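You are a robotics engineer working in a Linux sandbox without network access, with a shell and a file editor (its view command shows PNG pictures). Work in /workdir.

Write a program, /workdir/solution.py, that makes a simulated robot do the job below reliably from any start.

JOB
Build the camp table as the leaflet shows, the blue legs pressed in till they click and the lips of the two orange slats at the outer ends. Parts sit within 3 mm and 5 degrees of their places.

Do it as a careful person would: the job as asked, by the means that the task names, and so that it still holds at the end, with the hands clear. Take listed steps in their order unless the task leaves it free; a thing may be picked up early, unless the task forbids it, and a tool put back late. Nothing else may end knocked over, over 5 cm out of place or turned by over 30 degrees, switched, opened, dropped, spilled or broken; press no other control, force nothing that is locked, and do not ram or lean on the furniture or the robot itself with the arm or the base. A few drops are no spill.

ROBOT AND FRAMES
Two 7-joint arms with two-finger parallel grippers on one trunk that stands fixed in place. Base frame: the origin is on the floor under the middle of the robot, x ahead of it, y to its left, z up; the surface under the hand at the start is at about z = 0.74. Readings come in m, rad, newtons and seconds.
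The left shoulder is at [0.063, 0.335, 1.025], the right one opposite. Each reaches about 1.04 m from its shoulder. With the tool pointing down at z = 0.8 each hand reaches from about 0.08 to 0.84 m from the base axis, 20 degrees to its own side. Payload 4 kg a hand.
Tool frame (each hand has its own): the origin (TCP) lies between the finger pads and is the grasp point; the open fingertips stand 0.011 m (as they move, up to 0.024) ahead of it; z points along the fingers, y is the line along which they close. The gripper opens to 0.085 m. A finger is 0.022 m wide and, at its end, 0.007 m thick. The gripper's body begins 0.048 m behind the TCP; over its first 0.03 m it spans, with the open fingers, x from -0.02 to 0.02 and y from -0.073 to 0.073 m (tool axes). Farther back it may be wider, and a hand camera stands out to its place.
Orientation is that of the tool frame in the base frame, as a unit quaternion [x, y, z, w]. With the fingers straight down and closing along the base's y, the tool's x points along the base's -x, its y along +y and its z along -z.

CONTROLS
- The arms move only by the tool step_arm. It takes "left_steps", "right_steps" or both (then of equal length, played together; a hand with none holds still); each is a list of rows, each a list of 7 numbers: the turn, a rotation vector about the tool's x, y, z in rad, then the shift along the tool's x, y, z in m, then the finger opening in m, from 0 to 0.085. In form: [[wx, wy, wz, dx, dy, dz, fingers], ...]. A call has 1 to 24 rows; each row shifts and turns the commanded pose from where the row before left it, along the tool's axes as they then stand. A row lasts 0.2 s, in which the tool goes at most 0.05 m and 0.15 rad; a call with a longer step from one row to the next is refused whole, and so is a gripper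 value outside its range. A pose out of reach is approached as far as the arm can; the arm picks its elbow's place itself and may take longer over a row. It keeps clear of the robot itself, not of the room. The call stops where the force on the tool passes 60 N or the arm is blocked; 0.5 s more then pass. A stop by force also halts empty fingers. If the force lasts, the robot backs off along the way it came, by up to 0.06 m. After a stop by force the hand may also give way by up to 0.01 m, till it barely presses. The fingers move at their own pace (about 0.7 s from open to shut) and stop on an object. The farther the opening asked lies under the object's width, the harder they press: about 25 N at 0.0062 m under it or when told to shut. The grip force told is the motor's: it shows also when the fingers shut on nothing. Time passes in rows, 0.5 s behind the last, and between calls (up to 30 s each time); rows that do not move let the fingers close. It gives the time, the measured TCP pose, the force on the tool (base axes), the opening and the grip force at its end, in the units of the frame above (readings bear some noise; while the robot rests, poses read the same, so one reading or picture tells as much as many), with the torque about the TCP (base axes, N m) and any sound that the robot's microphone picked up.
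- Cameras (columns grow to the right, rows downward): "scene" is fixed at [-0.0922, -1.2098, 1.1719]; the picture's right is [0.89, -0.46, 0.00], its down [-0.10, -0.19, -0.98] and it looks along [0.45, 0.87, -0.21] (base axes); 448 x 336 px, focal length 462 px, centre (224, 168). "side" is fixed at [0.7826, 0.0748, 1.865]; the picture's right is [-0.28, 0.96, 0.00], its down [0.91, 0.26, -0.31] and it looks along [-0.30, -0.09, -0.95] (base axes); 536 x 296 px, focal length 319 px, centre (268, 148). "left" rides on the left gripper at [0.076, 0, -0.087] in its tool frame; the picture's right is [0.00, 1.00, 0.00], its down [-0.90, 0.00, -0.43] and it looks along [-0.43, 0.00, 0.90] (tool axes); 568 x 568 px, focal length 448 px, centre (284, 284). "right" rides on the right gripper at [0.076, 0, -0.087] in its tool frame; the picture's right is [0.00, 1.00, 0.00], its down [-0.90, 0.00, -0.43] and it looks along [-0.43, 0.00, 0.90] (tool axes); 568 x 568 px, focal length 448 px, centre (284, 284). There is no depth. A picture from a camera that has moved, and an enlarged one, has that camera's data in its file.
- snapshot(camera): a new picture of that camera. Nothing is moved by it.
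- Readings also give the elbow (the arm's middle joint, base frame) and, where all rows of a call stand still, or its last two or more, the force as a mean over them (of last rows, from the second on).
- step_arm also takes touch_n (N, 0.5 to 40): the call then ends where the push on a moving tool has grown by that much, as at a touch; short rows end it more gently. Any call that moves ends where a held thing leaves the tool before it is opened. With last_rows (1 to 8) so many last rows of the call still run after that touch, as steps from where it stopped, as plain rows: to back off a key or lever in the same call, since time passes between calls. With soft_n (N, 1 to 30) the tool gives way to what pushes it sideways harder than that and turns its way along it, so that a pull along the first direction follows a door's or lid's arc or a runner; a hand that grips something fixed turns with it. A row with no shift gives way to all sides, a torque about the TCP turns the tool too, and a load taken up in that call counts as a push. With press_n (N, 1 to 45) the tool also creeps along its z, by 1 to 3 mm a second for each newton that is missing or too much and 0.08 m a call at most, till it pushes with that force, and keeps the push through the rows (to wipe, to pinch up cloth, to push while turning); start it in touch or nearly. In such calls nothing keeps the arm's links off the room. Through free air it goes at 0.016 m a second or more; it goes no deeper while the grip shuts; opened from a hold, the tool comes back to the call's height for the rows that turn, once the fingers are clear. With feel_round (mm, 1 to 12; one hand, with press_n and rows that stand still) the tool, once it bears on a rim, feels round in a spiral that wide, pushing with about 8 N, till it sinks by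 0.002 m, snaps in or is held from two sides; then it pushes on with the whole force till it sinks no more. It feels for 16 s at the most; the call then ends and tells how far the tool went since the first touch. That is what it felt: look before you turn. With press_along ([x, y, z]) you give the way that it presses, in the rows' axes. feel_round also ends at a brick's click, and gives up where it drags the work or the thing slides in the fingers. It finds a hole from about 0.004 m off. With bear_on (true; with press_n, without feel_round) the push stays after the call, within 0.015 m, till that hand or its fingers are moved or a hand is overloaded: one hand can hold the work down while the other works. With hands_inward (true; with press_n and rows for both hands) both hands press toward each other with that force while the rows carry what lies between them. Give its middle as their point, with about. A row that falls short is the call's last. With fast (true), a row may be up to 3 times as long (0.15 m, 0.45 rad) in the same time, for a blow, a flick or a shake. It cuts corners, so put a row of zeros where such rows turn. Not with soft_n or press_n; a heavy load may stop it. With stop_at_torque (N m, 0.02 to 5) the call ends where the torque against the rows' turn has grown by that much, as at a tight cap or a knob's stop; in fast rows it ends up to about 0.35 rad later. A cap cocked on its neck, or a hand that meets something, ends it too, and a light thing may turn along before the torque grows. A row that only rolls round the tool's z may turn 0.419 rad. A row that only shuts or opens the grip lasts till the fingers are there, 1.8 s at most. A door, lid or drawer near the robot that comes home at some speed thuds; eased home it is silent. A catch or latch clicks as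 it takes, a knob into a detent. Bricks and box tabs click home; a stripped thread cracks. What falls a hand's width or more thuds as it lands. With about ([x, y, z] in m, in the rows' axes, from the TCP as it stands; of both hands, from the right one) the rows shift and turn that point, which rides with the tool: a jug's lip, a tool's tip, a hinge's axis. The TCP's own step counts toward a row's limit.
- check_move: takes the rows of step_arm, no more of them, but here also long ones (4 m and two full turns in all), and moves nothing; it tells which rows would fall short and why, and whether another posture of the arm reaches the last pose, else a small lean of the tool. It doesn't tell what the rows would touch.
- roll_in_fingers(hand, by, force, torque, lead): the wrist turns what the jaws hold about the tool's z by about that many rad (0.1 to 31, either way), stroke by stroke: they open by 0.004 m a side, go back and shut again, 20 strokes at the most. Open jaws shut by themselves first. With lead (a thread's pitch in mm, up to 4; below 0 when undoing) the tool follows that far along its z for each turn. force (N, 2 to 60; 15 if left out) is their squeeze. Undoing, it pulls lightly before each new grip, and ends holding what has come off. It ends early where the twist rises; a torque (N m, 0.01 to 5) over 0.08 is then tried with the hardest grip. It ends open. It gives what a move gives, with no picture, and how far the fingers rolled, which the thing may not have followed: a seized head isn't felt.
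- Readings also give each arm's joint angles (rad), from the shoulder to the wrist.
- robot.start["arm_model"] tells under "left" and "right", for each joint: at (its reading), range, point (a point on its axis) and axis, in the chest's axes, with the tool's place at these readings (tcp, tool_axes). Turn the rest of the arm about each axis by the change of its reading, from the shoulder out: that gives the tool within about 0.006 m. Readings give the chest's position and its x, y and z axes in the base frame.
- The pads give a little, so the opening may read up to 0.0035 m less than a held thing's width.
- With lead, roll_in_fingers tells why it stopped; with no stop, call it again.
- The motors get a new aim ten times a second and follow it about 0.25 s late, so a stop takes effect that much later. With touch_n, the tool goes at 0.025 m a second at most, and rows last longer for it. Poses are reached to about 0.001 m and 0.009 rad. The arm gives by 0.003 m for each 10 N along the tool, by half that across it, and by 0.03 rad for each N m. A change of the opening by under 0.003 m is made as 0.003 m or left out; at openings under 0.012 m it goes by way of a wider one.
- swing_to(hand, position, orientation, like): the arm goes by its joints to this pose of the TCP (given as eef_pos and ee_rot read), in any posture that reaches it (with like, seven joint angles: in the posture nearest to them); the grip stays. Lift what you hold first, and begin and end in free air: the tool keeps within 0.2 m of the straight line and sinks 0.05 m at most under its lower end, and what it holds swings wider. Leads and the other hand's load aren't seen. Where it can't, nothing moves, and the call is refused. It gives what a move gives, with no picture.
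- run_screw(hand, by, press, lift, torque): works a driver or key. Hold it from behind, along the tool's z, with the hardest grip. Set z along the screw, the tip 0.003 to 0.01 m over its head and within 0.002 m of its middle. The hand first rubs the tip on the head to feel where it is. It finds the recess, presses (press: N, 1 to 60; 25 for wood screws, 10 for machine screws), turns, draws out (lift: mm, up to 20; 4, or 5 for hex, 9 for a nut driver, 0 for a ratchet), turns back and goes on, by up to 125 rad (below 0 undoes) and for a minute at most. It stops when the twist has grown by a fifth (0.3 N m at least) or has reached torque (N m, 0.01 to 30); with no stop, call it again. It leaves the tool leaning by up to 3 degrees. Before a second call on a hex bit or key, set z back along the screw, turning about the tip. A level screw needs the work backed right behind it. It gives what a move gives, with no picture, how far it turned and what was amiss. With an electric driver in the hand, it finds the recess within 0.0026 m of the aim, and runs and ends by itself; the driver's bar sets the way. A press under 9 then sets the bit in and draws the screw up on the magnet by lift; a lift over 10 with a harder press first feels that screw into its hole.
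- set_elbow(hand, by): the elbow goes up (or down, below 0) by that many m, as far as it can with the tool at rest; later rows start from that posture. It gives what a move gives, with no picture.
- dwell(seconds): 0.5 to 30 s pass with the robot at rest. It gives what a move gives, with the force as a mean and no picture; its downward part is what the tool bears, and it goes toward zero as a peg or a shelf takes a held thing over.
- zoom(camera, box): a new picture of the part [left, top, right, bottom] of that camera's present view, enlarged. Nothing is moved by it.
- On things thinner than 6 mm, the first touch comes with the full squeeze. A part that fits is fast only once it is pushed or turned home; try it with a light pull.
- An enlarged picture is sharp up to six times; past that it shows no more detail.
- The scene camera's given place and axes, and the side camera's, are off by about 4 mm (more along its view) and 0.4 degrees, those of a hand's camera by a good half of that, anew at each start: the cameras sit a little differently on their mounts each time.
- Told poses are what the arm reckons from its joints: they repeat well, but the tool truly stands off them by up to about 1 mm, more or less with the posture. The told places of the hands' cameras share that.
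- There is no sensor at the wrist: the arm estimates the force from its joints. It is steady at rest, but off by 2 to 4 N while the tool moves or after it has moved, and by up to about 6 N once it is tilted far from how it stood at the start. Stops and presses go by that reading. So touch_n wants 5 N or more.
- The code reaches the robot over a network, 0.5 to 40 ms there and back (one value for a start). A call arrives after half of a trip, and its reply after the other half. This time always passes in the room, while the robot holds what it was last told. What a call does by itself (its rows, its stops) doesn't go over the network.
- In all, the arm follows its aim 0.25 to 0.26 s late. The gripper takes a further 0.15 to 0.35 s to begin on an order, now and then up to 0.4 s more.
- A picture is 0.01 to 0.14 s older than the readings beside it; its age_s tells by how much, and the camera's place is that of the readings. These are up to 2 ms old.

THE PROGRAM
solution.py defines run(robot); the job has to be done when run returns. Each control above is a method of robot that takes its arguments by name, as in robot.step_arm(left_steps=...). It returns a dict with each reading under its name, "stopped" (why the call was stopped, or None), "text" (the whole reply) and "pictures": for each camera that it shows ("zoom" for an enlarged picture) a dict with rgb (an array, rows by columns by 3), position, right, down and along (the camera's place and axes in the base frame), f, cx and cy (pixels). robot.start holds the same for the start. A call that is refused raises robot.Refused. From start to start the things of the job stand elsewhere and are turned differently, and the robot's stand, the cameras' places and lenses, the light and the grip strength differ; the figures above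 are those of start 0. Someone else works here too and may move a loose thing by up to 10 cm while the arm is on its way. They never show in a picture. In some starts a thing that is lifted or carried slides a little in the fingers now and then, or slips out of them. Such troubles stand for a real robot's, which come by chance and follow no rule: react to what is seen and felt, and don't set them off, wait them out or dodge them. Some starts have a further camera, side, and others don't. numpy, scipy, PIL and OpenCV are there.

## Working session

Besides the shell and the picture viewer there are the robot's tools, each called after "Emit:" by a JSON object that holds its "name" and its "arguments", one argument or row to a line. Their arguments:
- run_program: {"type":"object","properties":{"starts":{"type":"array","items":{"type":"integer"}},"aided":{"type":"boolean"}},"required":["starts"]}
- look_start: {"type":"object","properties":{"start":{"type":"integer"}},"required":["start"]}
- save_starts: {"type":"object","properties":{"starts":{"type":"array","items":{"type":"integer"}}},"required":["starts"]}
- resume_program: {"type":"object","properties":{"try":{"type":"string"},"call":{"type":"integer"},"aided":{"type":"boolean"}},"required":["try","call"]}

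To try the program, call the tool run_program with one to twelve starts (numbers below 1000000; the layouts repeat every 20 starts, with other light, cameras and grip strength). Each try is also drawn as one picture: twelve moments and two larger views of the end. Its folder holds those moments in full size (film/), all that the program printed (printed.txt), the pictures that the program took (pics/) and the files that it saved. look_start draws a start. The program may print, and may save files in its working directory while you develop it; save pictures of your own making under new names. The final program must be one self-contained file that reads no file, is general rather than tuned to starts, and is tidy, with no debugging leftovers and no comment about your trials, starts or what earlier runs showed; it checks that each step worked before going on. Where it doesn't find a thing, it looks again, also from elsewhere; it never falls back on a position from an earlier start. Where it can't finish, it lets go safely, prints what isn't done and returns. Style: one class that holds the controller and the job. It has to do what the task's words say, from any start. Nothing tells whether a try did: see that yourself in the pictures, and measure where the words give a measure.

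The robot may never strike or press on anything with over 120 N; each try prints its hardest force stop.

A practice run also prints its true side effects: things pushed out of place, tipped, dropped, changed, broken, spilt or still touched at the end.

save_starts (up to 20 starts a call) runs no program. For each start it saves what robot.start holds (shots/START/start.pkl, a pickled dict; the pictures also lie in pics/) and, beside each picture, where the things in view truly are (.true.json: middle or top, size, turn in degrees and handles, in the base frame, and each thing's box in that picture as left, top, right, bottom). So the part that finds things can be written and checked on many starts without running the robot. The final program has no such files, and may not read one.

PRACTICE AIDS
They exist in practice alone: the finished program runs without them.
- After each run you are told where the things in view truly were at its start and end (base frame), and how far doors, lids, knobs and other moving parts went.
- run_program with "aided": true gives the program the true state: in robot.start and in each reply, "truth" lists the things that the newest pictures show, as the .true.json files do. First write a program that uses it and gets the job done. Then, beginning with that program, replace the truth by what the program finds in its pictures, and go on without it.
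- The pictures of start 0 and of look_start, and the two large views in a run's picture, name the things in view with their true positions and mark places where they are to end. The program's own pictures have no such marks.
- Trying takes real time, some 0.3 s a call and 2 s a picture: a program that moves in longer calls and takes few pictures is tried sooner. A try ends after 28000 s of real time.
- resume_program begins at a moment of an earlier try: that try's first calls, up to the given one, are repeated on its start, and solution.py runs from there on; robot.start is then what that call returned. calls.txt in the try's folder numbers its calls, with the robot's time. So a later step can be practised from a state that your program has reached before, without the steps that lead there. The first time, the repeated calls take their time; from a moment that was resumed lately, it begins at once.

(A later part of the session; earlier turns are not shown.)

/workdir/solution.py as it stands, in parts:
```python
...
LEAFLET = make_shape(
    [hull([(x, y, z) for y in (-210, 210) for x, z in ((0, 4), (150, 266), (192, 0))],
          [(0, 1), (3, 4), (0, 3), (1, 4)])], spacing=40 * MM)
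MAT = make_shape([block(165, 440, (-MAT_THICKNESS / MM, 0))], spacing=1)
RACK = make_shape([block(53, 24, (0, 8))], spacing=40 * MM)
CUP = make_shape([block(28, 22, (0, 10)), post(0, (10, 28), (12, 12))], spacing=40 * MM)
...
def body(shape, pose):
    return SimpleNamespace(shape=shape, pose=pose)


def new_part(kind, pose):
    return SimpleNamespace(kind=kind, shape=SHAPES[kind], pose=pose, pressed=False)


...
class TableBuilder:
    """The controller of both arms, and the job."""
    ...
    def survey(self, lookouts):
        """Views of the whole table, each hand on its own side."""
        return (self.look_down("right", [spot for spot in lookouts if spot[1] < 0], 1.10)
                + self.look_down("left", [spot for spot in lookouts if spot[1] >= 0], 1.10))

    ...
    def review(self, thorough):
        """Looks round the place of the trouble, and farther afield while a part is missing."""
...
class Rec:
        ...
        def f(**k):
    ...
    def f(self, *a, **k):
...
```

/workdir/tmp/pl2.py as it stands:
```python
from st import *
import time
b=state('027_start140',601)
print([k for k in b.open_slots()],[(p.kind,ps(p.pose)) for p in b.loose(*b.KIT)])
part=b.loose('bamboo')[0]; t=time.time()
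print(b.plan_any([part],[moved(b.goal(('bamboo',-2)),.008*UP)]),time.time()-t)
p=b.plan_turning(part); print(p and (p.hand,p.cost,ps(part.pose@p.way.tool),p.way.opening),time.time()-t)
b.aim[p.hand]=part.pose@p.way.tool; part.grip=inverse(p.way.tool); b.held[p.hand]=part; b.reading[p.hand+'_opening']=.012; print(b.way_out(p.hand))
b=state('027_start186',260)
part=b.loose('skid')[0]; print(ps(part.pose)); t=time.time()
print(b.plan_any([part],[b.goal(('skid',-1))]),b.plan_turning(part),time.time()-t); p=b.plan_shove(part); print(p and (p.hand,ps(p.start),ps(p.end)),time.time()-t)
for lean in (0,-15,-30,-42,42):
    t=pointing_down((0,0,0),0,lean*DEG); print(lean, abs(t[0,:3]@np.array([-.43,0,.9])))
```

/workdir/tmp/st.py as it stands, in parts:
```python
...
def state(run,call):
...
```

```bash
cd /workdir && cat src/d5_handling.py src/d6_job.py
```

```text
    # ------------------------------------------------------------ handling

    def loaded_hand(self):
        return next((hand for hand in HANDS if self.held[hand]), None)

    def lose(self, part, why, decoy=False):
        """Gives up on a part's supposed place, so that it is searched for; not there again, if a decoy."""
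        if not among(part, self.held.values()):
            self.forget(part)
            self.decoys += [part] * decoy
        raise Setback(why)

    def take(self, hand, part, way):
        """Looks at the part from two heights and closes the fingers on it, if the grasp still suits."""
        self.opening[hand] = way.opening
        views, planned = [], part.pose
        for back, doubts in zip((0.14, 0.075) if stands(part) else (0.11, 0.04), ((3, 9), (1.2, 4))):
            pose = within_reach(self.shoulder[hand], part.pose @ way.approach @ shift(z=-back))
            (self.glide if views else self.travel)(hand, pose)
            views.append(self.look(hand))
            result = self.measure_loose(part, views[-1:], *doubts)
            if not result.good:
                self.lose(part, f"the {part.kind} is no longer where it was", decoy=True)
            part.pose = result.poses[0]
        both = self.measure_loose(part, views, 1.2)
        if result.share < 0.4 and not both.good:
            self.lose(part, f"the {part.kind} is not clearly seen", decoy=True)
        if both.share > 0.7 * result.share:
            part.pose = both.poses[0]
        if not self.loaded_hand():
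            shifted = np.linalg.norm(skin_of(part) - apply(planned, part.shape.skin), axis=1).max() > 0.004
            if self.lies_otherwise(part, views) or (
                    shifted and self.strain_of(hand, part, way) + self.suits(part, way) == np.inf):
                self.back_off(hand, 0.03)
                return False
        tool = part.pose @ way.approach
        self.glide(hand, tool @ shift(z=0.008 - back), 0.02)
        self.move(hand, tool, 0.01, touch_n=10)
        if distance(self.tool(hand), tool) > 0.003:
            self.back_off(hand, 0.02, 0.01)
            raise Setback(f"the {hand} hand met something on its way to the {part.kind}")
        self.set_fingers(hand, 0)
        if abs(self.reading[hand + "_opening"] - way.width) > 0.003:
            self.set_fingers(hand, way.opening)
            self.lose(part, f"the {hand} hand missed the {part.kind}")
        if not self.loaded_hand():
            part.origin = part.pose
        part.grip, part.width, part.pressed = inverse(way.tool), way.width, False
        self.held[hand] = part
        return True

    def lies_otherwise(self, part, views):
        """Tells if the part is turned another way than thought, and corrects its pose then."""
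        pose, results = part.pose, []
        for rival in [np.eye(4), *RIVALS[part.kind]] if part.kind in RIVALS else ():
            part.pose = pose @ rival
            results.append(self.measure_loose(part, views, 3))
        better = [r for r in results if r.good and r.evidence > 1.1 * results[0].evidence]
        part.pose = max(better, key=lambda r: r.evidence).poses[0] if better else pose
        if part.kind == "skid":
            self.turn_right_side_up(part, views)
        if misfit(part.kind, part.pose, pose)[1] < 0.5:
            part.pose = pose
        return part.pose is not pose

    def way_out(self, hand):
        """The offsets by which the held part first gets out from under whatever overhangs it."""
        start, things = self.aim[hand], [part for part in self.parts if part is not self.held[hand]]
        points, high = apply(start, self.hand_points(hand)), 0.15 * UP
        for rail in (thing for thing in things if thing.kind == "rail" and among(thing, self.built())):
            on_pegs = (gaps(points, solids_of(rail)) < 0.003) & (points[:, 2] > rail.pose[2, 3])
            points = points[~on_pegs]

        def rubbing(a, b, things):
            steps = np.linspace(a, b, int(np.linalg.norm(b - a) / 0.005) + 2)[1:]
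            return sum(0.002 - clearance(points + step, things, 0.002) for step in steps)

        least, offsets = 10 * rubbing(0 * UP, high, things) - 0.03, [0.03 * UP]
        for length, rise, eighths in itertools.product((0.015, 0.03, 0.05, 0.08), (0.035, 0.015, 0.001), range(8)):
            up = rise * UP
            aside = up + length * (level(start) @ turn("z", eighths * np.pi / 4))[:3, 0]
            cost = length - rise / 10 if self.strain_at(hand, moved(start, aside)) < np.inf else np.inf
            for weight, *stroke in ((10, 0 * UP, up, things), (1, up, aside, things + self.fixtures),
                                    (10, aside, aside + high, things)):
                cost += weight * rubbing(*stroke) if cost < least else 0
            if cost < least:
                least, offsets = cost, [up, aside, aside + 0.02 * UP]
        return offsets

    def pick_up(self, plan):
        hand = plan.hand
        self.make_way_for(hand)
        if self.take(hand, plan.part, plan.way):
            start = self.aim[hand]
            for offset in self.way_out(hand):
                self.glide(hand, moved(start, offset), 0.015)

    def let_go(self, hand, spare=0.010):
        """Opens the fingers a little and draws them off the part."""
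        part, self.held[hand] = self.held[hand], None
        self.set_fingers(hand, max(part.width, self.reading[hand + "_opening"]) + spare)
        self.back_off(hand, 0.075 if stands(part) else 0.04, 0.025)

    def set_down(self, hand, pose):
        """Lays the held part down at that pose."""
        part = self.held[hand]
        self.travel(hand, moved(pose, 0.03 * UP) @ inverse(part.grip))
        if not self.succeeds(lambda: self.look(hand)) and not self.held[hand]:
            raise Setback(f"the {part.kind} was not laid down")
        tool = pose @ inverse(part.grip)
        self.glide(hand, moved(tool, 0.02 * UP))
        self.move(hand, tool, 0.01, touch_n=10)
        self.let_go(hand)
        if distance(part.pose, pose) > 0.005:
            raise Setback(f"the {part.kind} met something on its way down")

    def lay_aside(self, hand, then=None):
        """Lays the held part where there is room, if possible so that it can go on to a goal."""
        part = self.held[hand]
        if stands(new_part(part.kind, part.origin)):
            return self.set_down(hand, part.origin)
        ways = ways_to_lie("leg") if part.kind == "leg" else [np.eye(4), *QUARTER_ROLLS]
        way = min(ways, key=lambda w: (w @ inverse(part.grip))[2, 2])
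        handy = [pose for pose in self.spare_places(part, way) for tool in [pose @ inverse(part.grip)]
                 if self.strain_at(hand, tool) + self.crowding(part, tool, part.width + 0.01) < np.inf]
        if not handy and self.strain_at(hand, part.origin @ inverse(part.grip)) == np.inf:
            raise Setback(f"there is no room to lay the {part.kind} down")
        handy = handy or [part.origin]
        costs = []
        for part.pose in handy if then is not None else ():
            plan = self.plan(part, [then])
            costs.append(plan.cost if plan else np.inf)
        self.check_holds()
        self.set_down(hand, handy[np.argmin(costs or [0])])

    def shove(self, part):
        """Pushes a hemmed-in part to where the fingers fit round it."""
        plan = self.plan_shove(part)
        if not plan:
            self.lose(part, f"the {part.kind} can't be taken where it lies")
        hand = plan.hand
        self.make_way_for(hand)
        if self.poke(hand, plan.start, 0.03):
            self.move(hand, plan.end, 0.005, touch_n=15)
            pushed = (self.tool(hand) - plan.start)[:3, 3] * (1, 1, 0)
            part.pose = moved(part.pose, pushed - 0.005 * unit(pushed))
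            self.move(hand, moved(self.aim[hand], -0.005 * unit(pushed)))
        self.glide(hand, moved(self.aim[hand], 0.03 * UP))
        self.take_stock(self.look_round(part.pose))

    def shift_aside(self, part, then=None):
        """Moves a loose part to a spare place, or at least to where it can be taken."""
        way = ways_to_lie("leg")[0] if part.kind == "leg" else turn("x", side_toward(part.pose[2]) * np.pi / 2)
        plan = self.plan_any([part], self.spare_places(part, way))
        if not plan:
            return self.shove(part)
        self.pick_up(plan)
        if self.held[plan.hand]:
            self.lay_aside(plan.hand, then)

    def hand_over(self, plan):
        giver, part = plan.giver, self.held[plan.giver]
        for move in (self.travel, self.glide):
            move(giver, plan.meeting @ inverse(part.grip))
            self.look(giver)
        self.take(plan.taker, part, plan.way)
        self.let_go(giver, 0.02)
        self.back_off(giver, 0.08)
        self.park(giver)

    def regrasp(self, hand, goal):
        """Passes on or lays down a part that is held in a way that does not get it to the goal."""
        part = self.held[hand]
        way = grasp(inverse(part.grip), part.width, 0)
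        handover = wrong_side(part.kind, -way.tool[:3, 2]) and self.plan_handover(part, hand, way)
        if handover:
            self.hand_over(handover)
        else:
            self.lay_aside(hand, goal)

    def reach_for(self, kind, goal):
        """Picks up the part of that kind that is most in the way, else the handiest."""
        parts = sorted(self.loose(kind), key=lambda part: distance(part.pose, goal))
        if not parts:
            raise Setback(f"no loose {kind} is found")
        parts = list(filter(self.in_the_way, parts)) or parts
        if kind in SLATS:
            parts = [max(parts, key=lambda slat: slat.pose[2, 3] > self.mat.pose[2, 3] + 0.019)]
        plan = self.plan_any(parts, [goal]) or self.plan_turning(parts[0])
        if plan:
            self.pick_up(plan)
        else:
            self.shift_aside(parts[0], goal)

    def fetch(self, kind, goal):
        """Gets a part of that kind into a hand that can bring it to the goal."""
        for _ in range(10):
            hand = self.loaded_hand()
            if not hand:
                self.reach_for(kind, goal)
            elif self.held[hand].kind != kind:
                self.lay_aside(hand)
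            elif (same := self.best_turn(hand, goal)) is None:
                self.regrasp(hand, goal)
            else:
                return hand, same
        raise Setback(f"the {kind} could not be got into a hand")

    # ------------------------------------------------------------ the job

    def stand_on_mat(self, hand, tool):
        """Lowers the held part onto the mat and lets it settle flat between the fingers."""
        part = self.held[hand]
        self.move(hand, moved(tool, -0.5 * MM * UP), 0.005, touch_n=8)
        self.set_fingers(hand, part.width + 0.004)
        self.set_fingers(hand, 0)
        self.move(hand, moved(self.aim[hand], -0.7 * MM * UP))
        part.grip = inverse(self.tool(hand)) @ level(part.pose)

    def line_up(self, hand, key, same, offset):
        """Brings the held part to its goal plus the offset, measuring both as it goes."""
        part, sliding = self.held[hand], key[0] == "skid"

        def wanted(lift=0.0):
            return moved(self.goal(key), offset + lift * UP) @ same

        self.travel(hand, within_reach(self.shoulder[hand], wanted(0.025) @ inverse(part.grip)))
        views = [self.look(hand)]
        self.track(views, parents(key))
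        self.travel(hand, wanted(0.006) @ inverse(part.grip))
        (self.stand_on_mat if sliding else self.glide)(hand, wanted() @ inverse(part.grip))
        slack = np.array([0.4, 0.4, 1.0] if part.kind == "leg" else [0.8, 0.8, 0.8]) * MM
        for _ in range(4):
            view = self.look(hand, resting=sliding)
            self.track(views + [view], parents(key))
            pose, goal = part.pose, wanted()
            if sliding:
                pose, goal[2, 3] = level(pose), pose[2, 3]
            error = (goal - pose)[:3, 3]
            if misfit(part.kind, pose, goal)[1] > 0.8 * DEG:
                self.move(hand, goal @ inverse(pose) @ (self.aim[hand] if sliding else view.tool), 0.005)
            elif (np.abs(error) > slack).any():
                lead = (self.aim[hand] - view.tool)[:3, 3] * (1, 1, not sliding)
                self.move(hand, moved(self.aim[hand], error + np.clip(lead, -MM, MM) - lead), 0.005)
            else:
                break

    def feed(self, hand, direction, entry, rest):
        """Slides the lined-up part in; if it catches early on, it is wiggled."""
        def lag():
            return (self.aim[hand] - self.tool(hand))[:3, 3] @ direction

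        self.move(hand, moved(self.aim[hand], entry * direction), 0.003)
        side = unit(np.cross(direction, (1, 0, 0.01)))
        for radius in (0.0012, 0.0024):
            if lag() > 0.0025:
                circle = [radius * (np.cos(a) * side + np.sin(a) * np.cross(direction, side))
                          for a in np.arange(9) * np.pi / 4]
                self.play({hand: [moved(self.aim[hand], offset) for offset in circle + [np.zeros(3)]]})
        if lag() > 0.0025:
            return False
        self.move(hand, moved(self.aim[hand], rest * direction), 0.004)
        return lag() < 0.005

    def insert(self, hand, key, same):
        """Lines the held part up and slides it in, trying anew where it catches."""
        kind, part = key[0], self.held[hand]
        way_off, entry, rest = STROKES.get(kind, STROKES["slat"])
        for _ in range(3):
            direction = -key[1] * self.slots[SPINE].pose[:3, 0] if kind == "skid" else -UP
            self.line_up(hand, key, same, -way_off * direction)
            start, end = self.aim[hand], moved(part.pose, (entry + rest) * direction)
            if self.feed(hand, direction, entry, rest):
                if kind in ("skid", "leg"):
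                    return
                self.look(hand)
                offset, angle = misfit(kind, part.pose, end)
                if angle < 1.6 * DEG and offset[2] < 0.0025 + 0.25 * rest:
                    return
            self.move(hand, start, 0.006)
        raise Setback(f"the {kind} does not go in")

    def bring(self, key):
        """Fetches a part and fits it; tells the hand and the part."""
        kind = key[0]
        hand, same = self.fetch(kind, moved(self.goal(key), 0.008 * (kind in SLATS) * UP))
        part = self.held[hand]
        if kind == "spine":
            self.set_down(hand, self.site @ same)
            return hand, part
        self.insert(hand, key, same)
        clicked = kind == "leg" and self.bear_down(hand, 30, until_click=True)
        if kind == "rail":
            self.bear_down(hand, 10)
        if kind not in SLATS:
            self.relax(hand, self.goal(key)[:3, 1 if kind == "skid" else 2])
        if kind != "skid":
            part.pose = self.goal(key) @ same
        if clicked:
            self.seat(part, key)
        self.let_go(hand)
        return hand, part

    def upright_at(self, hand, place):
        """The handiest tool pose at a place, as upright and as little turned as can be, and its cost."""
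        return min(((strain(self.shoulder[hand], tool) + abs(more) / 90 + abs(lean) / 10, tool)
                    for more in range(-180, 180, 30) for lean in (0, -12, 12, 24)
                    for tool in [pointing_down(place, heading(self.aim[hand]) + more * DEG, lean * DEG)]),
                   key=first)

    def press_home(self, hand, part, key):
        """Presses on the part's middle with the shut fingertips; a leg till it clicks."""
        top = 0.006 if part.kind in SLATS else part.shape.corners[:, 2].max()
        tool = self.upright_at(hand, part.pose[:3, 3] + (top + fingertip(0)) * UP)[1]
        self.poke(hand, tool, 0.015)
        if part.kind != "leg":
            self.bear_down(hand, 10)
        elif self.bear_down(hand, 38, until_click=True):
            self.seat(part, key)
        self.relax(hand, UP)
        self.glide(hand, moved(self.aim[hand], 0.03 * UP))

    def confirm(self, hand, part, key):
        """Looks whether the part that was just let go sits in its place."""
        self.opening[hand] = 0.06
        views = []
        for back in (0.03, 0.08):
            pose = within_reach(self.shoulder[hand], self.aim[hand] @ shift(z=-back))
            if strain(self.shoulder[hand], pose) == np.inf:
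                pose = self.upright_at(hand, part.pose[:3, 3] + (0.06 + back) * UP)[1]
            self.travel(hand, pose)
            views.append(self.look(hand))
        self.track(views, [SPINE, *SKIDS] if key[0] == "skid" else parents(key))
        seen = self.locate([part], views, (1.5, 1.5, 1.5, 1, 1, 1), (4, 4, 6, 3, 3, 2))
        if part.kind == "skid":
            self.turn_right_side_up(part, views)
        if not (seen and self.sits(part, key)):
            raise Setback(f"the {part.kind} does not sit in its place")
        self.seat(part, key)

    def inspect(self):
        """Measures the frame from four sides with an empty hand."""
        views = self.look_round(self.slots[SPINE].pose)
        self.track(views, [SPINE, *SKIDS])
        return views

    def skids_out(self):
        """How far the worst socket stands off its place on the spine."""
        sockets = np.outer((-1, 1), (SOCKET_AT, 0, 0))
        return max((np.abs((apply(inverse(self.goal(key)) @ self.slots[key].pose, sockets))[:, 1]).max()
                    for key in filter(self.slots.get, SKIDS)), default=0)

    def square_up(self):
        """Pushes the skids against the spine's shoulders, with a shut hand at each end."""
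        spine = self.slots[SPINE].pose
        centred = spine @ shift((inverse(spine) @ self.site)[0, 3])
        starts = {}
        for hand, side in zip(HANDS, (1, -1)):
            skid = self.slots["skid", side]
            end = (inverse(centred) @ (skid.pose if skid else spine @ shift(side * SKID_AT)))[0, 3]
            starts[hand] = end + side * 0.032

        def behind_hub(along, lift=0.0):
            place = apply(centred, np.array([along, 0, fingertip(0) - 0.007 + lift]))
            return pointing_down(place, heading(centred) - np.pi / 2)

        for hand in sorted(HANDS, key=lambda h: h != self.busy):
            if not self.poke(hand, behind_hub(starts[hand]), 0.03):
                raise Setback("there is no room behind a skid")
        ends = {hand: np.sign(start) * 0.1255 for hand, start in starts.items()}
        self.play({hand: [behind_hub(x) for x in np.linspace(starts[hand], ends[hand], 12)] for hand in HANDS})
        self.play({hand: [behind_hub(ends[hand] * more) for more in (1.03, 1.06, 1.09)] for hand in HANDS})
        self.slots[SPINE].pose = centred
        for key in self.skid_with_legs(1) + self.skid_with_legs(-1):
            self.slots[key].pose = self.goal(key)
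        for hand in HANDS:
            self.glide(hand, behind_hub(ends[hand] * 1.09, 0.13))
        self.inspect()

    def prepare(self, kind):
        """Clears the site, and squares the frame up as far as the next part needs it."""
        if kind == "spine":
            self.choose_site()
        for _ in range(8):
            for part in [p for p in self.loose(*self.KIT) if p.kind != kind and self.in_the_way(p)][:1]:
                self.shift_aside(part)
        if kind == "rail":
            self.inspect()
        play = {"skid": 0.010, "leg": 0.003, "rail": 0.0015}.get(kind, np.inf)
        if not any(map(self.slots.get, RAILS)) and self.skids_out() > play:
            self.square_up()

    def fill(self, key):
        """One step of the leaflet: fetches a part, fits it, and checks it unless it has clicked."""
        if not self.loaded_hand():
            self.prepare(key[0])
        hand, part = self.bring(key)
        if part.kind in (*SLATS, "leg") and not self.slots[key]:
            self.press_home(hand, part, key)
        if not self.slots[key]:
            self.confirm(hand, part, key)

    def finish_started(self):
        """Presses home and checks any loose part that is already in its place."""
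        for key in self.ready_slots():
            for part in self.loose(key[0]):
                if self.slots[key] or not self.sits(part, key, 2, 0.018):
                    continue
                if not part.pressed:
                    hand = min(HANDS, key=lambda h: self.upright_at(h, part.pose[:3, 3] + 0.05 * UP)[0])
                    part.pressed = True
                    self.make_way_for(hand)
                    self.press_home(hand, part, key)
                    if not self.slots[key]:
                        self.confirm(hand, part, key)
                elif self.sits(part, key, 1.2):
                    self.seat(part, key)

    def work(self, setbacks):
        """Builds on from whatever state the scene is in, and checks the result."""
        if setbacks:
            self.withdraw()
        if self.site is None:
            self.explore()
        elif setbacks > 1 or not self.loaded_hand():
            self.empty_hands()
            self.review(thorough=setbacks > 2)
            self.finish_started()
        while self.open_slots():
            self.fill(self.open_slots()[0])
        self.check_built(self.inspect())
        if self.open_slots():
            raise Setback("the finished table is not as it should be")

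    def empty_hands(self):
        while hand := self.loaded_hand():
            self.lay_aside(hand)

    def give_up(self):
        """Leaves nothing in the hands: what has no better place is lowered till it rests."""
        self.succeeds(self.withdraw)
        self.succeeds(self.empty_hands)
        while hand := self.loaded_hand():
            below = moved(self.aim[hand], (self.table - self.aim[hand][2, 3]) * UP)
            self.succeeds(lambda: self.move(hand, below, 0.02, touch_n=8))
            if self.held[hand]:
                self.succeeds(lambda: self.let_go(hand))

    def succeeds(self, action):
        try:
            action()
            return True
        except (Setback, self.robot.Refused) as trouble:
            print("setback:", trouble)
            return False

    def build(self):
        setbacks, fewest_open = 0, len(self.slots)
        while not (done := self.succeeds(lambda: self.work(setbacks))) and setbacks < self.PATIENCE:
            setbacks = 1 if len(self.open_slots()) < fewest_open else setbacks + 1
            fewest_open = min(fewest_open, len(self.open_slots()))
        if not done:
            self.give_up()
        for hand in HANDS:
            self.succeeds(lambda: self.park(hand))
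        left = ", ".join(dict.fromkeys(kind for kind, _ in self.open_slots()))
        print("the table is built" if done else f"not done: {left or 'the last check'}")


def run(robot):
    TableBuilder(robot).build()
```

```bash
cd /workdir && cat devtail.py mk.sh mkd.sh devdrop.py lg.sh; cd tmp && sed -i "s/'027_start140',600/'027_start140',601/" pl2.py && timeout 500 python pl2.py
```

```text
# ---- dev only
import pickle, time, traceback
np.set_printoptions(suppress=True, linewidth=250, precision=1)
DEV = SimpleNamespace(n=0, depth=0, file=None, rec=[], t0=time.time(), b=None, quiet=0)
def log(*a):
    print('%4d %s' % (DEV.n, ' ' * DEV.depth), *a, file=DEV.file, flush=True)
def ps(p):
    r = Rotation.from_matrix(p[:3, :3]).as_euler('xyz', degrees=True)
    return '[%.1f %.1f %.1f|%.1f %.1f %.1f]' % (*p[:3, 3] * 1000, *r)
def brief(x):
    if isinstance(x, np.ndarray): return ps(x) if x.shape == (4, 4) else str(x * 1000)
    if isinstance(x, SimpleNamespace):
        if hasattr(x, 'kind'): return x.kind + ps(x.pose)
        if hasattr(x, 'way'): return 'plan(%s %.1f %s)' % (getattr(x, 'hand', 'over'), x.cost, brief(x.way))
        if hasattr(x, 'opening'): return 'way' + ps(x.tool) + '%.0f' % (x.opening * 1000)
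        return '.'
    if isinstance(x, (list, tuple)):
        return '%d items' % len(x) if isinstance(x, list) else '(' + ','.join(map(brief, x)) + ')'
    return '%.4g' % x if isinstance(x, float) else str(x)
class Rec:
    def __init__(s, r):
        s.r = r; s.start = r.start; s.Refused = r.Refused
        DEV.rec.append(('start', {}, {k: v for k, v in r.start.items() if k != 'pictures'}))
    def __getattr__(s, name):
        def f(**k):
            try: r = getattr(s.r, name)(**k)
            except s.Refused as e:
                DEV.rec.append((name, k, str(e))); log('REFUSED', name, e); raise
            DEV.n += 1
            DEV.rec.append((name, k, {a: v for a, v in r.items() if a != 'pictures'}))
            if name in ('set_elbow', 'swing_to'): log(name, np.array(r[k['hand'] + '_joint angles']).round(2).tolist(), k['hand'], np.array(r[k['hand'] + '_elbow']) * 1000)
            if name != 'set_elbow' and 'out of reach' in r.get('text', ''): log('SHORT', r['text'].split('arm can:')[1].split('\n')[0][:100])
            if name != 'snapshot':
                for h in HANDS:
                    if h + '_steps' in k or k.get('hand') == h:
                        p = shift(*r[h + '_eef_pos']); p[:3, :3] = Rotation.from_quat(r[h + '_ee_rot']).as_matrix()
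                        log('>', h[0], len(k.get(h + '_steps', [])), ps(p), 'F', np.array(r[h + '_contact_force']), 'w %.1f' % (r[h + '_opening'] * 1000), 'q7 %.2f' % r[h + '_joint angles'][6], (r['stopped'] or '')[8:70], r.get('heard') or '')
            else: log('> pic', k['camera'])
            return r
        return f
def traced(name):
    m = getattr(TableBuilder, name)
    def f(self, *a, **k):
        log(name, *map(brief, a), '' if name != 'fill' else 't=%.0f clock=%.0f' % (time.time() - DEV.t0, self.reading['clock'])); DEV.depth += 1
        try: r = m(self, *a, **k)
        except Setback as e:
            log('SETBACK', e) if not hasattr(e, 'told') else None; e.told = 1; raise
        finally: DEV.depth -= 1
        if r is not None and not isinstance(r, list): log(name, '=', brief(r))
        if name in ('explore', 'review'):
            log('   ', ' '.join(brief(p) for p in self.loose(*self.KIT)), 'missing', [k for k in self.KIT if self.missing(k)])
            log('    mat', ps(self.mat.pose), [ps(f.pose) for f in self.fixtures if f.shape is LEAFLET])
        return r
    setattr(TableBuilder, name, f)
for _n in 'explore review fill take set_down lay_aside shift_aside hand_over insert line_up feed bear_down press_home confirm square_up let_go withdraw inspect take_stock find_parts check_built check_loose finish_started regrasp shove follow_up plan_any find_frame'.split():
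    if hasattr(TableBuilder, _n): traced(_n)
_measure = TableBuilder.measure
def measure_(self, things, views, *a, **k):
    r = _measure(self, things, views, *a, **k)
    d = (r.poses[0] - things[0].pose)[:3, 3] * 1000
    log('fit' if not DEV.quiet else 'sfit', things[0].kind + ('+%d' % (len(things) - 1) if len(things) > 1 else ''), 'v%d' % len(views), ps(r.poses[0]), 'd', d, '%.1f' % np.degrees(angle_between(r.poses[0], things[0].pose)), 'n%d s%.2f x%.2f' % (r.count, r.share, r.cross_share), '' if r.good else 'BAD')
    if hasattr(DEV, 'hook'): DEV.hook(self, things, views, r)
    return r
TableBuilder.measure = measure_
_weigh = TableBuilder.weigh
def weigh_(self, *a):
    DEV.quiet = 1; w = _weigh(self, *a); DEV.quiet = 0
    if w: log('weight %.0f' % w, brief(a[0]))
    return w
TableBuilder.weigh = weigh_
def run(robot, name='log.txt'):
    DEV.file = open(name, 'w')
    try:
        DEV.b = TableBuilder(Rec(robot)); DEV.b.build()
    except Exception:
        log(traceback.format_exc().replace('\n', '\n%d ' % DEV.n)); print(traceback.format_exc()[-600:])
    finally:
        log('END t=%.0f' % (time.time() - DEV.t0))
        if name == 'log.txt': pickle.dump(DEV.rec, open('rec.pkl', 'wb'))
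_way_out = TableBuilder.way_out
def way_out_(self, hand):
    t = time.time(); r = _way_out(self, hand)
    if len(r) > 1: log('WAYOUT', np.array(r).ravel() * 1000, 't%.1f' % (time.time() - t))
    return r
TableBuilder.way_out = way_out_
#!/bin/bash
cd /workdir; cat src/*.py devtail.py > solution.py; [ -n "$1" ] && echo "$1" >> solution.py; python -c "import solution"
#!/bin/bash
cd /workdir; cat src/*.py devtail.py devdrop.py > solution.py; echo 'TableBuilder.PATIENCE = 4' >> solution.py; [ -n "$1" ] && echo "$1" >> solution.py; python -c "import solution"
# ---- dev only: lets parts fall on purpose, to exercise the recovery
DROP = SimpleNamespace(rng=None, armed=None, done=0, most=5, chance={}, seen=set())
_line_up = TableBuilder.line_up
def line_up_(self, hand, key, *a):
    if DROP.rng is None:
        DROP.rng = np.random.default_rng(int(np.asarray(self.robot.start['pictures']['scene']['rgb']).sum()) if 'pictures' in self.robot.start else 0)
        DROP.chance = CHANCES[DROP.rng.integers(len(CHANCES))]
    if key not in DROP.seen:
        DROP.seen.add(key)
        if DROP.done < DROP.most and DROP.rng.random() < DROP.chance.get(key[0], 0):
            DROP.armed = hand; DROP.done += 1
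    return _line_up(self, hand, key, *a)
TableBuilder.line_up = line_up_
_play = TableBuilder.play
def play_(self, paths, **guard):
    hand = DROP.armed
    if hand in paths and self.held[hand] and len(paths[hand]) > 4:
        DROP.armed = None; path = paths[hand]; j = int(DROP.rng.integers(0, min(len(path), 23))); aim = self.aim[hand]; rows = []
        for i, pose in enumerate((path + [path[-1]] * 3)[:min(j + 2, 24)]):
            step, aim = inverse(aim) @ pose, pose
            rows.append([*Rotation.from_matrix(step[:3, :3]).as_rotvec(), *step[:3, 3], self.held[hand].width + 0.008 if i >= j else 0.0])
        log('DROP', self.held[hand].kind, 'row', j, 'of', len(path))
        self.robot.step_arm(**{hand + '_steps': np.array(rows).tolist()})
        self.robot.step_arm(**{hand + '_steps': [[0, 0, 0, 0, 0, 0, self.held[hand].width + 0.008]]})
        self.reading = self.robot.step_arm(**{hand + '_steps': [[0.0] * 7]})
        self.aim[hand] = self.tool(hand); self.settle(1.0)
        return False
    return _play(self, paths, **guard)
TableBuilder.play = play_
CHANCES = [dict(leg=.8, rail=.5, bamboo=.4, orange=.5), dict(skid=.4, rail=.6, bamboo=.5, orange=.7), dict(bamboo=.6, orange=1)]
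#!/bin/bash
# lg.sh RUN from to [grep -v pattern]
d=$(ls -d /workdir/runs/*$1* | tail -1); awk -v a=$2 -v b=$3 '$1+0>=a && $1+0<=b' $d/log.txt | grep -v '> pic' | grep -vE "${4:-zzzz}" | sed -E 's/ +/ /g; s/\[ /[/g; s/-0\.0([] |])/0\1/g; s/\.0([] |])/\1/g' | cut -c1-170
[('bamboo', -2), ('orange', 3), ('orange', -3)] [('orange', '[417.2 -327.2 769.7|0.5 -0.1 180.0]'), ('orange', '[417.4 191.3 768.4|0.7 0.0 -179.9]'), ('bamboo', '[417.2 125.4 863.3|-1.2 0.0 1.0]')]
None 1.5147979259490967
('left', np.float64(5.469393834398522), '[456.8 150.3 862.8|88.8 0.0 1.0]', 0.032) 3.2721617221832275
[array([0.  , 0.  , 0.03])]
[862.7 -155.0 753.5|1.7 1.1 -67.6]
None None 0.7775168418884277
('right', '[877.7 -148.8 781.0|180.0 -30.0 22.4]', '[831.5 -167.9 781.0|180.0 -30.0 22.4]') 1.0726256370544434
0 0.43
-15 0.648285245896568
-30 0.8223909236273086
-42 0.921769820678252
42 0.2826652707676929
```

```bash
cd /workdir && ./lg.sh 027_start140 560 612 'sfit|weight' | cut -c1-150 | tail -50; sed -n 595,606p runs/027_start140/calls.txt | cut -c1-120; cat > tmp/emb.py <<'EOF'
"""emb.py RUN CALL: prints a harness that starts from the logged model"""
import sys
from st import *
b=state(sys.argv[1],int(sys.argv[2]))
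L=lambda p:'np.array(%s)'%np.round(p,6).tolist()
names={id(LEAFLET):'LEAFLET',id(RACK):'RACK',id(CUP):'CUP'}
print('''
_build = TableBuilder.build
def build_(self):
    self.mat = body(MAT, %s); self.table = %r; self.site = %s
    self.fixtures = [%s]
    self.parts = [%s]
    for key, i in %r: self.slots[key] = self.parts[i]
    self.survey(self.LOOKOUTS[:3] + self.LOOKOUTS[5:8])
    self.review(False)
    _build(self)
TableBuilder.build = build_
''' % (L(b.mat.pose),float(b.table),L(b.site),', '.join('body(%s, %s)'%(names[id(f.shape)],L(f.pose)) for f in b.fixtures),
 ', '.join('new_part(%r, %s)'%(p.kind,L(p.pose)) for p in b.parts),[(k,[i for i,q in enumerate(b.parts) if q is p][0]) for k,p in b.slots.items() if p]))
EOF
cd tmp && python emb.py 027_start140 601 > h.py && cd .. && ./mk.sh && cat tmp/h.py >> solution.py && python -c "import solution"
```

```text
 576 > l 5 [443.2 395.5 900.5|179.9 11.7 -0.2] F [1.6 2. 0. ] w 57.1 q7 0.44 
 578 fit bamboo v1 [417.5 394.8 769.3|-0.1 -0.1 0.1] d [0.5 -0. 0.4] 0.1 n195 s0.80 x0.74 
 579 > l 2 [430 394.4 830.5|179.9 11.7 -0.2] F [0.9 2.4 1.2] w 57.1 q7 0.49 
 581 fit bamboo v1 [417.3 395 769.2|-0.1 0 0.1] d [-0.1 0.2 -0.1] 0.2 n144 s0.68 x0.64 
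 581 fit bamboo v2 [417.4 394.9 769.2|-0.1 0 0.1] d [0.1 -0.1 0. ] 0.1 n339 s0.73 x0.71 
 582 > l 1 [426.7 394.2 822.7|179.9 11.7 -0.1] F [1.7 2.5 1.2] w 57.1 q7 0.50 
 583 > l 4 [420.6 394.7 791.7|179.9 11.7 -0.1] F [0.6 2.2 0.9] w 57.1 q7 0.53 
 584 > l 1 [420.5 394.6 791.8|179.9 11.7 -0.1] F [0.4 2.3 0.7] w 38.1 q7 0.53 
 584 take = True
 585 > l 3 [420.1 394.6 821.2|179.9 11.7 -0.1] F [-0.7 1.1 -1.2] w 38.1 q7 0.52 
 585 insert left (bamboo,-2) [0 0 0|0 0 180] 
 585 line_up left (bamboo,-2) [0 0 0|0 0 180] [0. 0. 18.] 
 586 > l 16 [421.5 65 925.8|-180 12.1 0.5] F [0.1 1.4 -0.1] w 0.3 q7 -0.28 in row 13 (left hand): the held thing left the tool; the comma 
 587 SETBACK the bamboo left the left hand
 587 withdraw 
 588 > l 1 [421.3 65 925.9|-180 12.1 0.5] F [0.1 1.4 -0.2] w 47.9 q7 -0.28 
 589 > l 3 [421.8 64.9 965.9|-180 11.9 0.5] F [-0.1 2.2 -1.1] w 47.9 q7 -0.32 
 589 review 
 590 > l 6 [360.3 -15.2 1010|-180 -25 0.3] F [-0.7 1. -0.3] w 85.2 q7 -1.16 
 593 > l 3 [451.1 -15.1 1009.7|179.9 -25 0.2] F [0. 1.3 0.1] w 85.2 q7 -0.88 
 596 > l 5 [451 145.4 1009.9|179.8 -25 0.3] F [-0.9 -0.1 0.2] w 85.2 q7 -0.72 
 599 > l 3 [359.7 144.4 1010.8|179.8 -25 0.3] F [-0.8 0.8 -0.9] w 85.2 q7 -1.16 
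 601 take_stock 4 items 
 601 fit spine+12 v4 [420.3 -1.3 767.5|0 0 90.9] d [-0.2 0. -0. ] 0.1 n6704 s0.54 x0.61 
 601 find_parts 4 items 
 601 check_built 4 items 
 601 fit bamboo v4 [419.3 -0.9 863.7|0.2 0 0.7] d [-0. -0. 0.1] 0.2 n612 s0.87 x0.84 
 601 fit bamboo v4 [419.2 41 863.9|-0.2 0.2 0.4] d [0.1 0.2 0.4] 0.3 n811 s0.75 x0.69 
 601 fit bamboo v4 [418.1 82.4 863.7|-0.1 0 0.7] d [0.1 -0.2 0.2] 0.1 n827 s0.80 x0.65 
 601 fit bamboo v4 [420.6 -42.7 863.1|0.3 -0.1 -179.6] d [-0.2 0.1 -0.4] 0.3 n415 s0.86 x0.87 
 601 check_loose 4 items 
 601 fit orange v4 [417.2 -327.2 769.7|0.5 -0.1 180] d [0. 0. 0.] 0 n0 s0.00 x0.00 BAD
 601 fit orange v4 [417.4 191.3 768.4|0.7 0 -179.9] d [0.3 0.6 -0.5] 0.2 n637 s0.68 x0.85 
 601 fit bamboo v4 [417.2 125.4 863.3|-1.2 0 1] d [0. 0. -0.] 0 n652 s0.78 x0.74 
 601 check_loose = False
 601 orange[417.2 -327.2 769.7|0.5 -0.1 180] orange[417.4 191.3 768.4|0.7 0 -179.9] bamboo[417.2 125.4 863.3|-1.2 0 1] missing []
 601 mat [457.1 -9.8 755.5|0 0 0] ['[651 -9.7 740|0 0 -0.1]']
 601 finish_started 
 601 fill (bamboo,-2) t=670 clock=760
 601 plan_any 1 items 1 items 
 601 shift_aside bamboo[417.2 125.4 863.3|-1.2 0 1] [420.7 -85 871.5|0 0 -179.3] 
 601 plan_any 1 items 12 items 
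 601 shove bamboo[417.2 125.4 863.3|-1.2 0 1] 
 601 SETBACK the bamboo can't be taken where it lies
 601 withdraw 
 601 review 
 602 > l 3 [360.5 65.3 1010.2|-179.8 -25.3 -0.3] F [-0.8 0.4 -0.4] w 85.2 q7 -1.22 
 605 > l 1 [388.7 64.8 1010.2|-179.8 -25.3 -0.4] F [-0.5 -0.2 0. ] w 85.2 q7 -1.09 
 608 > l 4 [390 224.8 1010.3|-179.9 -25.3 -0.2] F [-0.7 -1. 0.5] w 85.2 q7 -0.92 
 611 > l 1 [360.8 225.3 1009.9|-179.9 -25.5 -0.2] F [-0.9 0.1 -0.9] w 85.2 q7 -1.04 
595 755.5 s snapshot
596 757.2 s step_arm
597 758.2 s dwell
598 758.2 s snapshot
599 759.5 s step_arm
600 760.5 s dwell
601 760.5 s snapshot
602 781.7 s step_arm
603 782.7 s dwell
604 782.7 s snapshot
605 784.2 s step_arm
606 785.2 s dwell
```

Emit:
{"name": "resume_program", "arguments": {
  "try": "027_start140",
  "call": 600
}}

```text
start 140: the program ran to its end; ended at 1020 s after 212 calls; force stops 0; side effects: none; picture: runs/028_start140/film.png
truly, at the start (base frame, m): table spine middle [0.408, 0.043, 0.767], turned -36.0 degrees; black table skid middle [0.699, 0.263, 0.76], turned -78.0 degrees; pegged table rail middle [0.561, -0.023, 0.77], turned -94.0 degrees; black table skid middle [0.641, -0.294, 0.764], turned 48.0 degrees; pegged table rail middle [0.618, -0.018, 0.77], turned -88.0 degrees; bamboo slat middle [0.418, 0.395, 0.769], turned -90.0 degrees; bamboo slat middle [0.418, 0.327, 0.769], turned -90.0 degrees; bamboo slat middle [0.418, 0.259, 0.769], turned -90.0 degrees; bamboo slat middle [0.418, -0.191, 0.769], turned -90.0 degrees; bamboo slat middle [0.418, -0.259, 0.769], turned -90.0 degrees; orange edge slat middle [0.418, 0.191, 0.773], turned -90.0 degrees; orange edge slat middle [0.418, -0.327, 0.773], turned -90.0 degrees; blue table leg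 middle [0.333, -0.4, 0.813], turned -90.0 degrees; blue table leg middle [0.388, -0.4, 0.813], turned -90.0 degrees; blue table leg middle [0.443, -0.4, 0.813], turned -90.0 degrees; blue table leg middle [0.498, -0.4, 0.813], turned -90.0 degrees
truly, at the end (base frame, m): table spine middle [0.42, -0.001, 0.767], turned -89.0 degrees; black table skid middle [0.421, -0.106, 0.767], turned -89.0 degrees; pegged table rail middle [0.49, 0.0, 0.854], turned -89.0 degrees; black table skid middle [0.419, 0.104, 0.767], turned 91.0 degrees; pegged table rail middle [0.35, -0.002, 0.854], turned -89.0 degrees; bamboo slat middle [0.422, -0.084, 0.863], turned -89.0 degrees; bamboo slat middle [0.419, 0.083, 0.863], turned -89.0 degrees; bamboo slat middle [0.42, 0.041, 0.863], turned -90.0 degrees; bamboo slat middle [0.42, -0.001, 0.863], turned -89.0 degrees; bamboo slat middle [0.421, -0.043, 0.863], turned -90.0 degrees; orange edge slat middle [0.419, 0.125, 0.868], turned 91.0 degrees; orange edge slat middle [0.422, -0.127, 0.868], turned -89.0 degrees; blue table leg middle [0.351, -0.107, 0.808], turned -59.0 degrees; blue table leg middle [0.491, -0.105, 0.808], turned -44.0 degrees; blue table leg middle [0.349, 0.103, 0.808], turned -29.0 degrees; blue table leg middle [0.489, 0.105, 0.808], turned -29.0 degrees
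the table is built
```

```bash
cd /workdir && ./lg.sh 028_start140 30 120 'sfit|weight|fit ' | cut -c1-140 | head -110
```

```text
 31 > l 5 [670.7 78.8 1010.2|179.8 -25 0.2] F [-0.9 1.6 0.3] w 85.2 q7 -0.46 
 34 > l 4 [529.7 79.7 1010.5|179.7 -25.2 0.3] F [0.2 1.3 0.2] w 85.2 q7 -0.70 
 37 > l 6 [360.7 -81.3 1011|179.8 -25 0.3] F [0.3 -0.6 0.7] w 85.2 q7 -1.29 
 40 > l 3 [450 -81.5 1010.9|179.8 -25 0.2] F [-0.2 -0.6 -0.5] w 85.2 q7 -1.07 
 43 > l 5 [450 77.5 1011|179.8 -25 0.2] F [-0.5 -0.3 0.2] w 85.2 q7 -0.92 
 46 > l 3 [359.4 77.9 1011.2|179.8 -25.2 0.2] F [-0.8 0.7 -0.4] w 85.2 q7 -1.24 
 48 take_stock 8 items 
 48 find_parts 8 items 
 48 check_built 8 items 
 48 check_loose 8 items 
 48 check_loose = False
 48 orange[417.2 -327.2 769.7|0.5 -0.1 180] orange[417.3 191.1 769.2|1.1 0.3 180] bamboo[417.4 125.6 863.6|-1.4 0.2 0.9] missing []
 48 mat [457.1 -9.8 755.5|0 0 0] ['[651 -9.7 740|0 0 -0.1]']
 48 review 
 49 > l 3 [360.7 -0.6 1011.4|179.8 -25 0.3] F [-1.1 0.4 -0.9] w 85.2 q7 -1.30 
 52 > l 1 [390.2 -1.3 1010.7|179.8 -25 0.2] F [0.6 1.3 1. ] w 85.2 q7 -1.19 
 55 > l 5 [390.5 158.4 1010.3|179.8 -25 0.3] F [-1. -0.7 -0.2] w 85.2 q7 -0.98 
 58 > l 1 [359.7 158.4 1010.4|179.8 -25.1 0.3] F [-2.1 0.6 -0.5] w 85.2 q7 -1.10 
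 60 take_stock 4 items 
 60 find_parts 4 items 
 60 check_built 4 items 
 60 check_loose 4 items 
 60 check_loose = False
 60 orange[417.2 -327.2 769.7|0.5 -0.1 180] orange[417.6 191.3 768.9|0 0.3 179.9] bamboo[417.3 125.6 863.8|-1.6 0.1 0.9] missing []
 60 mat [457.1 -9.8 755.5|0 0 0] ['[651 -9.7 740|0 0 -0.1]']
 60 finish_started 
 60 fill (bamboo,-2) t=322 clock=838
 60 plan_any 1 items 1 items 
 60 take left bamboo[417.3 125.6 863.8|-1.6 0.1 0.9] way[40 24.2 0|90 0 0]32 
 61 > l 13 [455.3 259.7 859.8|88.5 0.2 0.6] F [-0.8 2.6 1.9] w 32.5 q7 0.39 
 64 > l 2 [455.3 192.1 864.9|90 0.2 1.4] F [0.1 2.1 0.5] w 32.5 q7 0.37 
 67 > l 1 [457 178 864.5|90.1 0.2 -0.5] F [-1.1 4.4 0.6] w 32.5 q7 0.36 
 68 > l 4 [456.8 145.6 864.2|90.1 0.2 -0.5] F [-0.8 3.1 2. ] w 32.5 q7 0.36 
 69 > l 1 [456.5 145.5 864.1|90.1 0.2 -0.5] F [-0.9 3. 2.1] w 12.1 q7 0.36 
 69 take = True
 70 > l 3 [456.5 146.2 894.5|90.2 0.2 -0.5] F [-0.9 3.4 1.1] w 12.1 q7 0.33 
 70 regrasp left [420.9 -85 871.5|0 0 -179.2] 
 70 hand_over plan(over 1.2 way[-20 0 21.5|180 0 0]58) 
 71 set_elbow [2.69, -1.13, 3.02, 1.9, -1.16, 1.52, 1.42] left [410.9 477.9 1204.2]
 71 > l 0 [456.6 146 894.2|90.1 0 -0.5] F [-0.1 3.2 1.3] w 12.1 q7 1.42 
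 72 > l 9 [500.7 16.4 987.4|135.1 -0.1 0] F [-1.2 2.2 -0.2] w 12.1 q7 0.28 
 75 > l 1 [500.4 15.2 986.4|135.1 1 -1.2] F [-1.2 2.1 -0.2] w 12.1 q7 0.26 
 77 take right bamboo[460.4 0.2 971.5|45 -0.2 0] way[-20 0 21.5|180 0 0]58 
 78 > r 11 [439.7 -92.4 1063.8|-135.3 -0.2 0.2] F [0.9 -1.5 -1. ] w 58 q7 0.26 
 81 > r 2 [440.7 -38.1 1017.5|-138.5 0.5 0.8] F [-0.4 -3.3 0.6] w 58 q7 0.16 
 84 > r 1 [441.8 -35.9 1009.9|-135 0.3 0.2] F [-1. -1.8 2.7] w 58 q7 0.27 
 85 > r 4 [441.3 -13.1 987.9|-135 0.4 0.4] F [-1.1 -2.1 2.6] w 58 q7 0.28 
 86 > r 1 [441.4 -13.3 988.1|-135 0.4 0.4] F [-1.1 -2.3 2.8] w 38.1 q7 0.28 
 86 take = True
 86 let_go left 0.02 
 87 > l 1 [500.5 15.2 985.1|135 1 -1.2] F [-0.9 0.7 1. ] w 58.5 q7 0.27 
 88 > l 2 [500.8 43.5 1014.7|135 0.9 -1] F [0.1 0.7 -1.1] w 58.5 q7 0.18 
 89 > l 2 [503.9 99.2 1069.4|135 1 -1.2] F [0.4 0.8 0.6] w 58.5 q7 0.08 
 90 > l 1 [503.7 99.2 1069.6|135 1 -1.2] F [0.1 0.8 0.7] w 58.5 q7 0.08 
 91 swing_to [-0.33, 0.45, -0.53, 1.56, -0.61, 1.17, 0.11] left [229.9 395.1 1403.9]
 91 > l 0 [503.1 99.2 1070.5|135.1 1.2 -1.2] F [-0.7 1. 0.2] w 58.5 q7 0.11 
 92 > l 12 [359.2 519.9 1020|179.5 0.1 17.1] F [0.4 1.5 0.2] w 58.5 q7 0.25 
 92 insert right (bamboo,-2) [0 0 0|0 0 180] 
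 92 line_up right (bamboo,-2) [0 0 0|0 0 180] [0. 0. 18.] 
 93 > r 7 [401.5 -86 927.9|179.8 0.1 0.5] F [-0.1 -3.5 0.7] w 38.1 q7 -0.65 
 96 > r 1 [401.8 -85 909|179.8 0.2 1.1] F [-0.9 -2.2 0.4] w 38.1 q7 -0.65 
 97 > r 1 [402.7 -85.5 903.1|179.9 0.2 1] F [0.8 -1.4 1. ] w 38.1 q7 -0.65 
 100 > r 1 [401.1 -84.7 903.3|179.9 0.2 1.1] F [0. -2.2 -0.4] w 38.1 q7 -0.65 
 102 feed right [-0. -0. -1000.] 0.0102 0 
 103 > r 4 [401.8 -85 892.8|179.9 0.2 1] F [-1.1 -0.8 1.6] w 38.1 q7 -0.65 
 104 > r 1 [401.6 -84.8 892.8|179.9 0.2 1.1] F [-0.9 -1. 1.8] w 38.1 q7 -0.65 
 104 feed = True
 106 let_go right 
 107 > r 1 [401.7 -84.8 892.9|179.9 0.2 1.1] F [-0.7 -0.9 1.9] w 47.9 q7 -0.65 
 108 > r 2 [401.9 -85 933.7|179.9 0.1 1] F [1. -1.6 2.4] w 47.9 q7 -0.64 
 108 press_home right bamboo[421.3 -84.8 863.5|0 0 1] (bamboo,-2) 
 109 > r 1 [401.4 -85.3 933.6|179.9 0.2 1] F [0.9 -1. 0.8] w 0 q7 -0.64 
 110 > r 1 [421.2 -85.1 909.2|179.8 0.3 1.1] F [-1.4 0.5 0.6] w 0 q7 -0.62 
 111 > r 4 [421.4 -85.1 893.6|179.8 0.2 1] F [0.7 -2. 1.6] w 0 q7 -0.62 
 111 bear_down right 10 
 112 > r 1 [421.7 -84.7 892.9|179.9 0.1 1] F [-0.8 -1.9 7.1] w 0 q7 -0.62 
 113 > r 1 [421.8 -84.6 892.8|179.9 0 1.1] F [-2. -2.8 11. ] w 0 q7 -0.62 
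 113 bear_down = False
 114 > r 1 [421.7 -84.7 892.9|179.9 0.1 1] F [0.2 -1.1 1.9] w 0 q7 -0.62 
 115 > r 1 [421.4 -85.1 923.7|179.9 0.1 1] F [2.8 -0.7 1.7] w 0 q7 -0.62 
 115 confirm right bamboo[421.3 -84.8 863.5|0 0 1] (bamboo,-2) 
 116 > r 1 [421.4 -85 952.9|-179.9 -0.2 1] F [-1.2 -1.4 2.1] w 60.4 q7 -0.61 
 119 > r 2 [421.4 -85 1033.7|-179.9 -0.1 1] F [0.9 -2.7 0.9] w 60.4 q7 -0.61 
```

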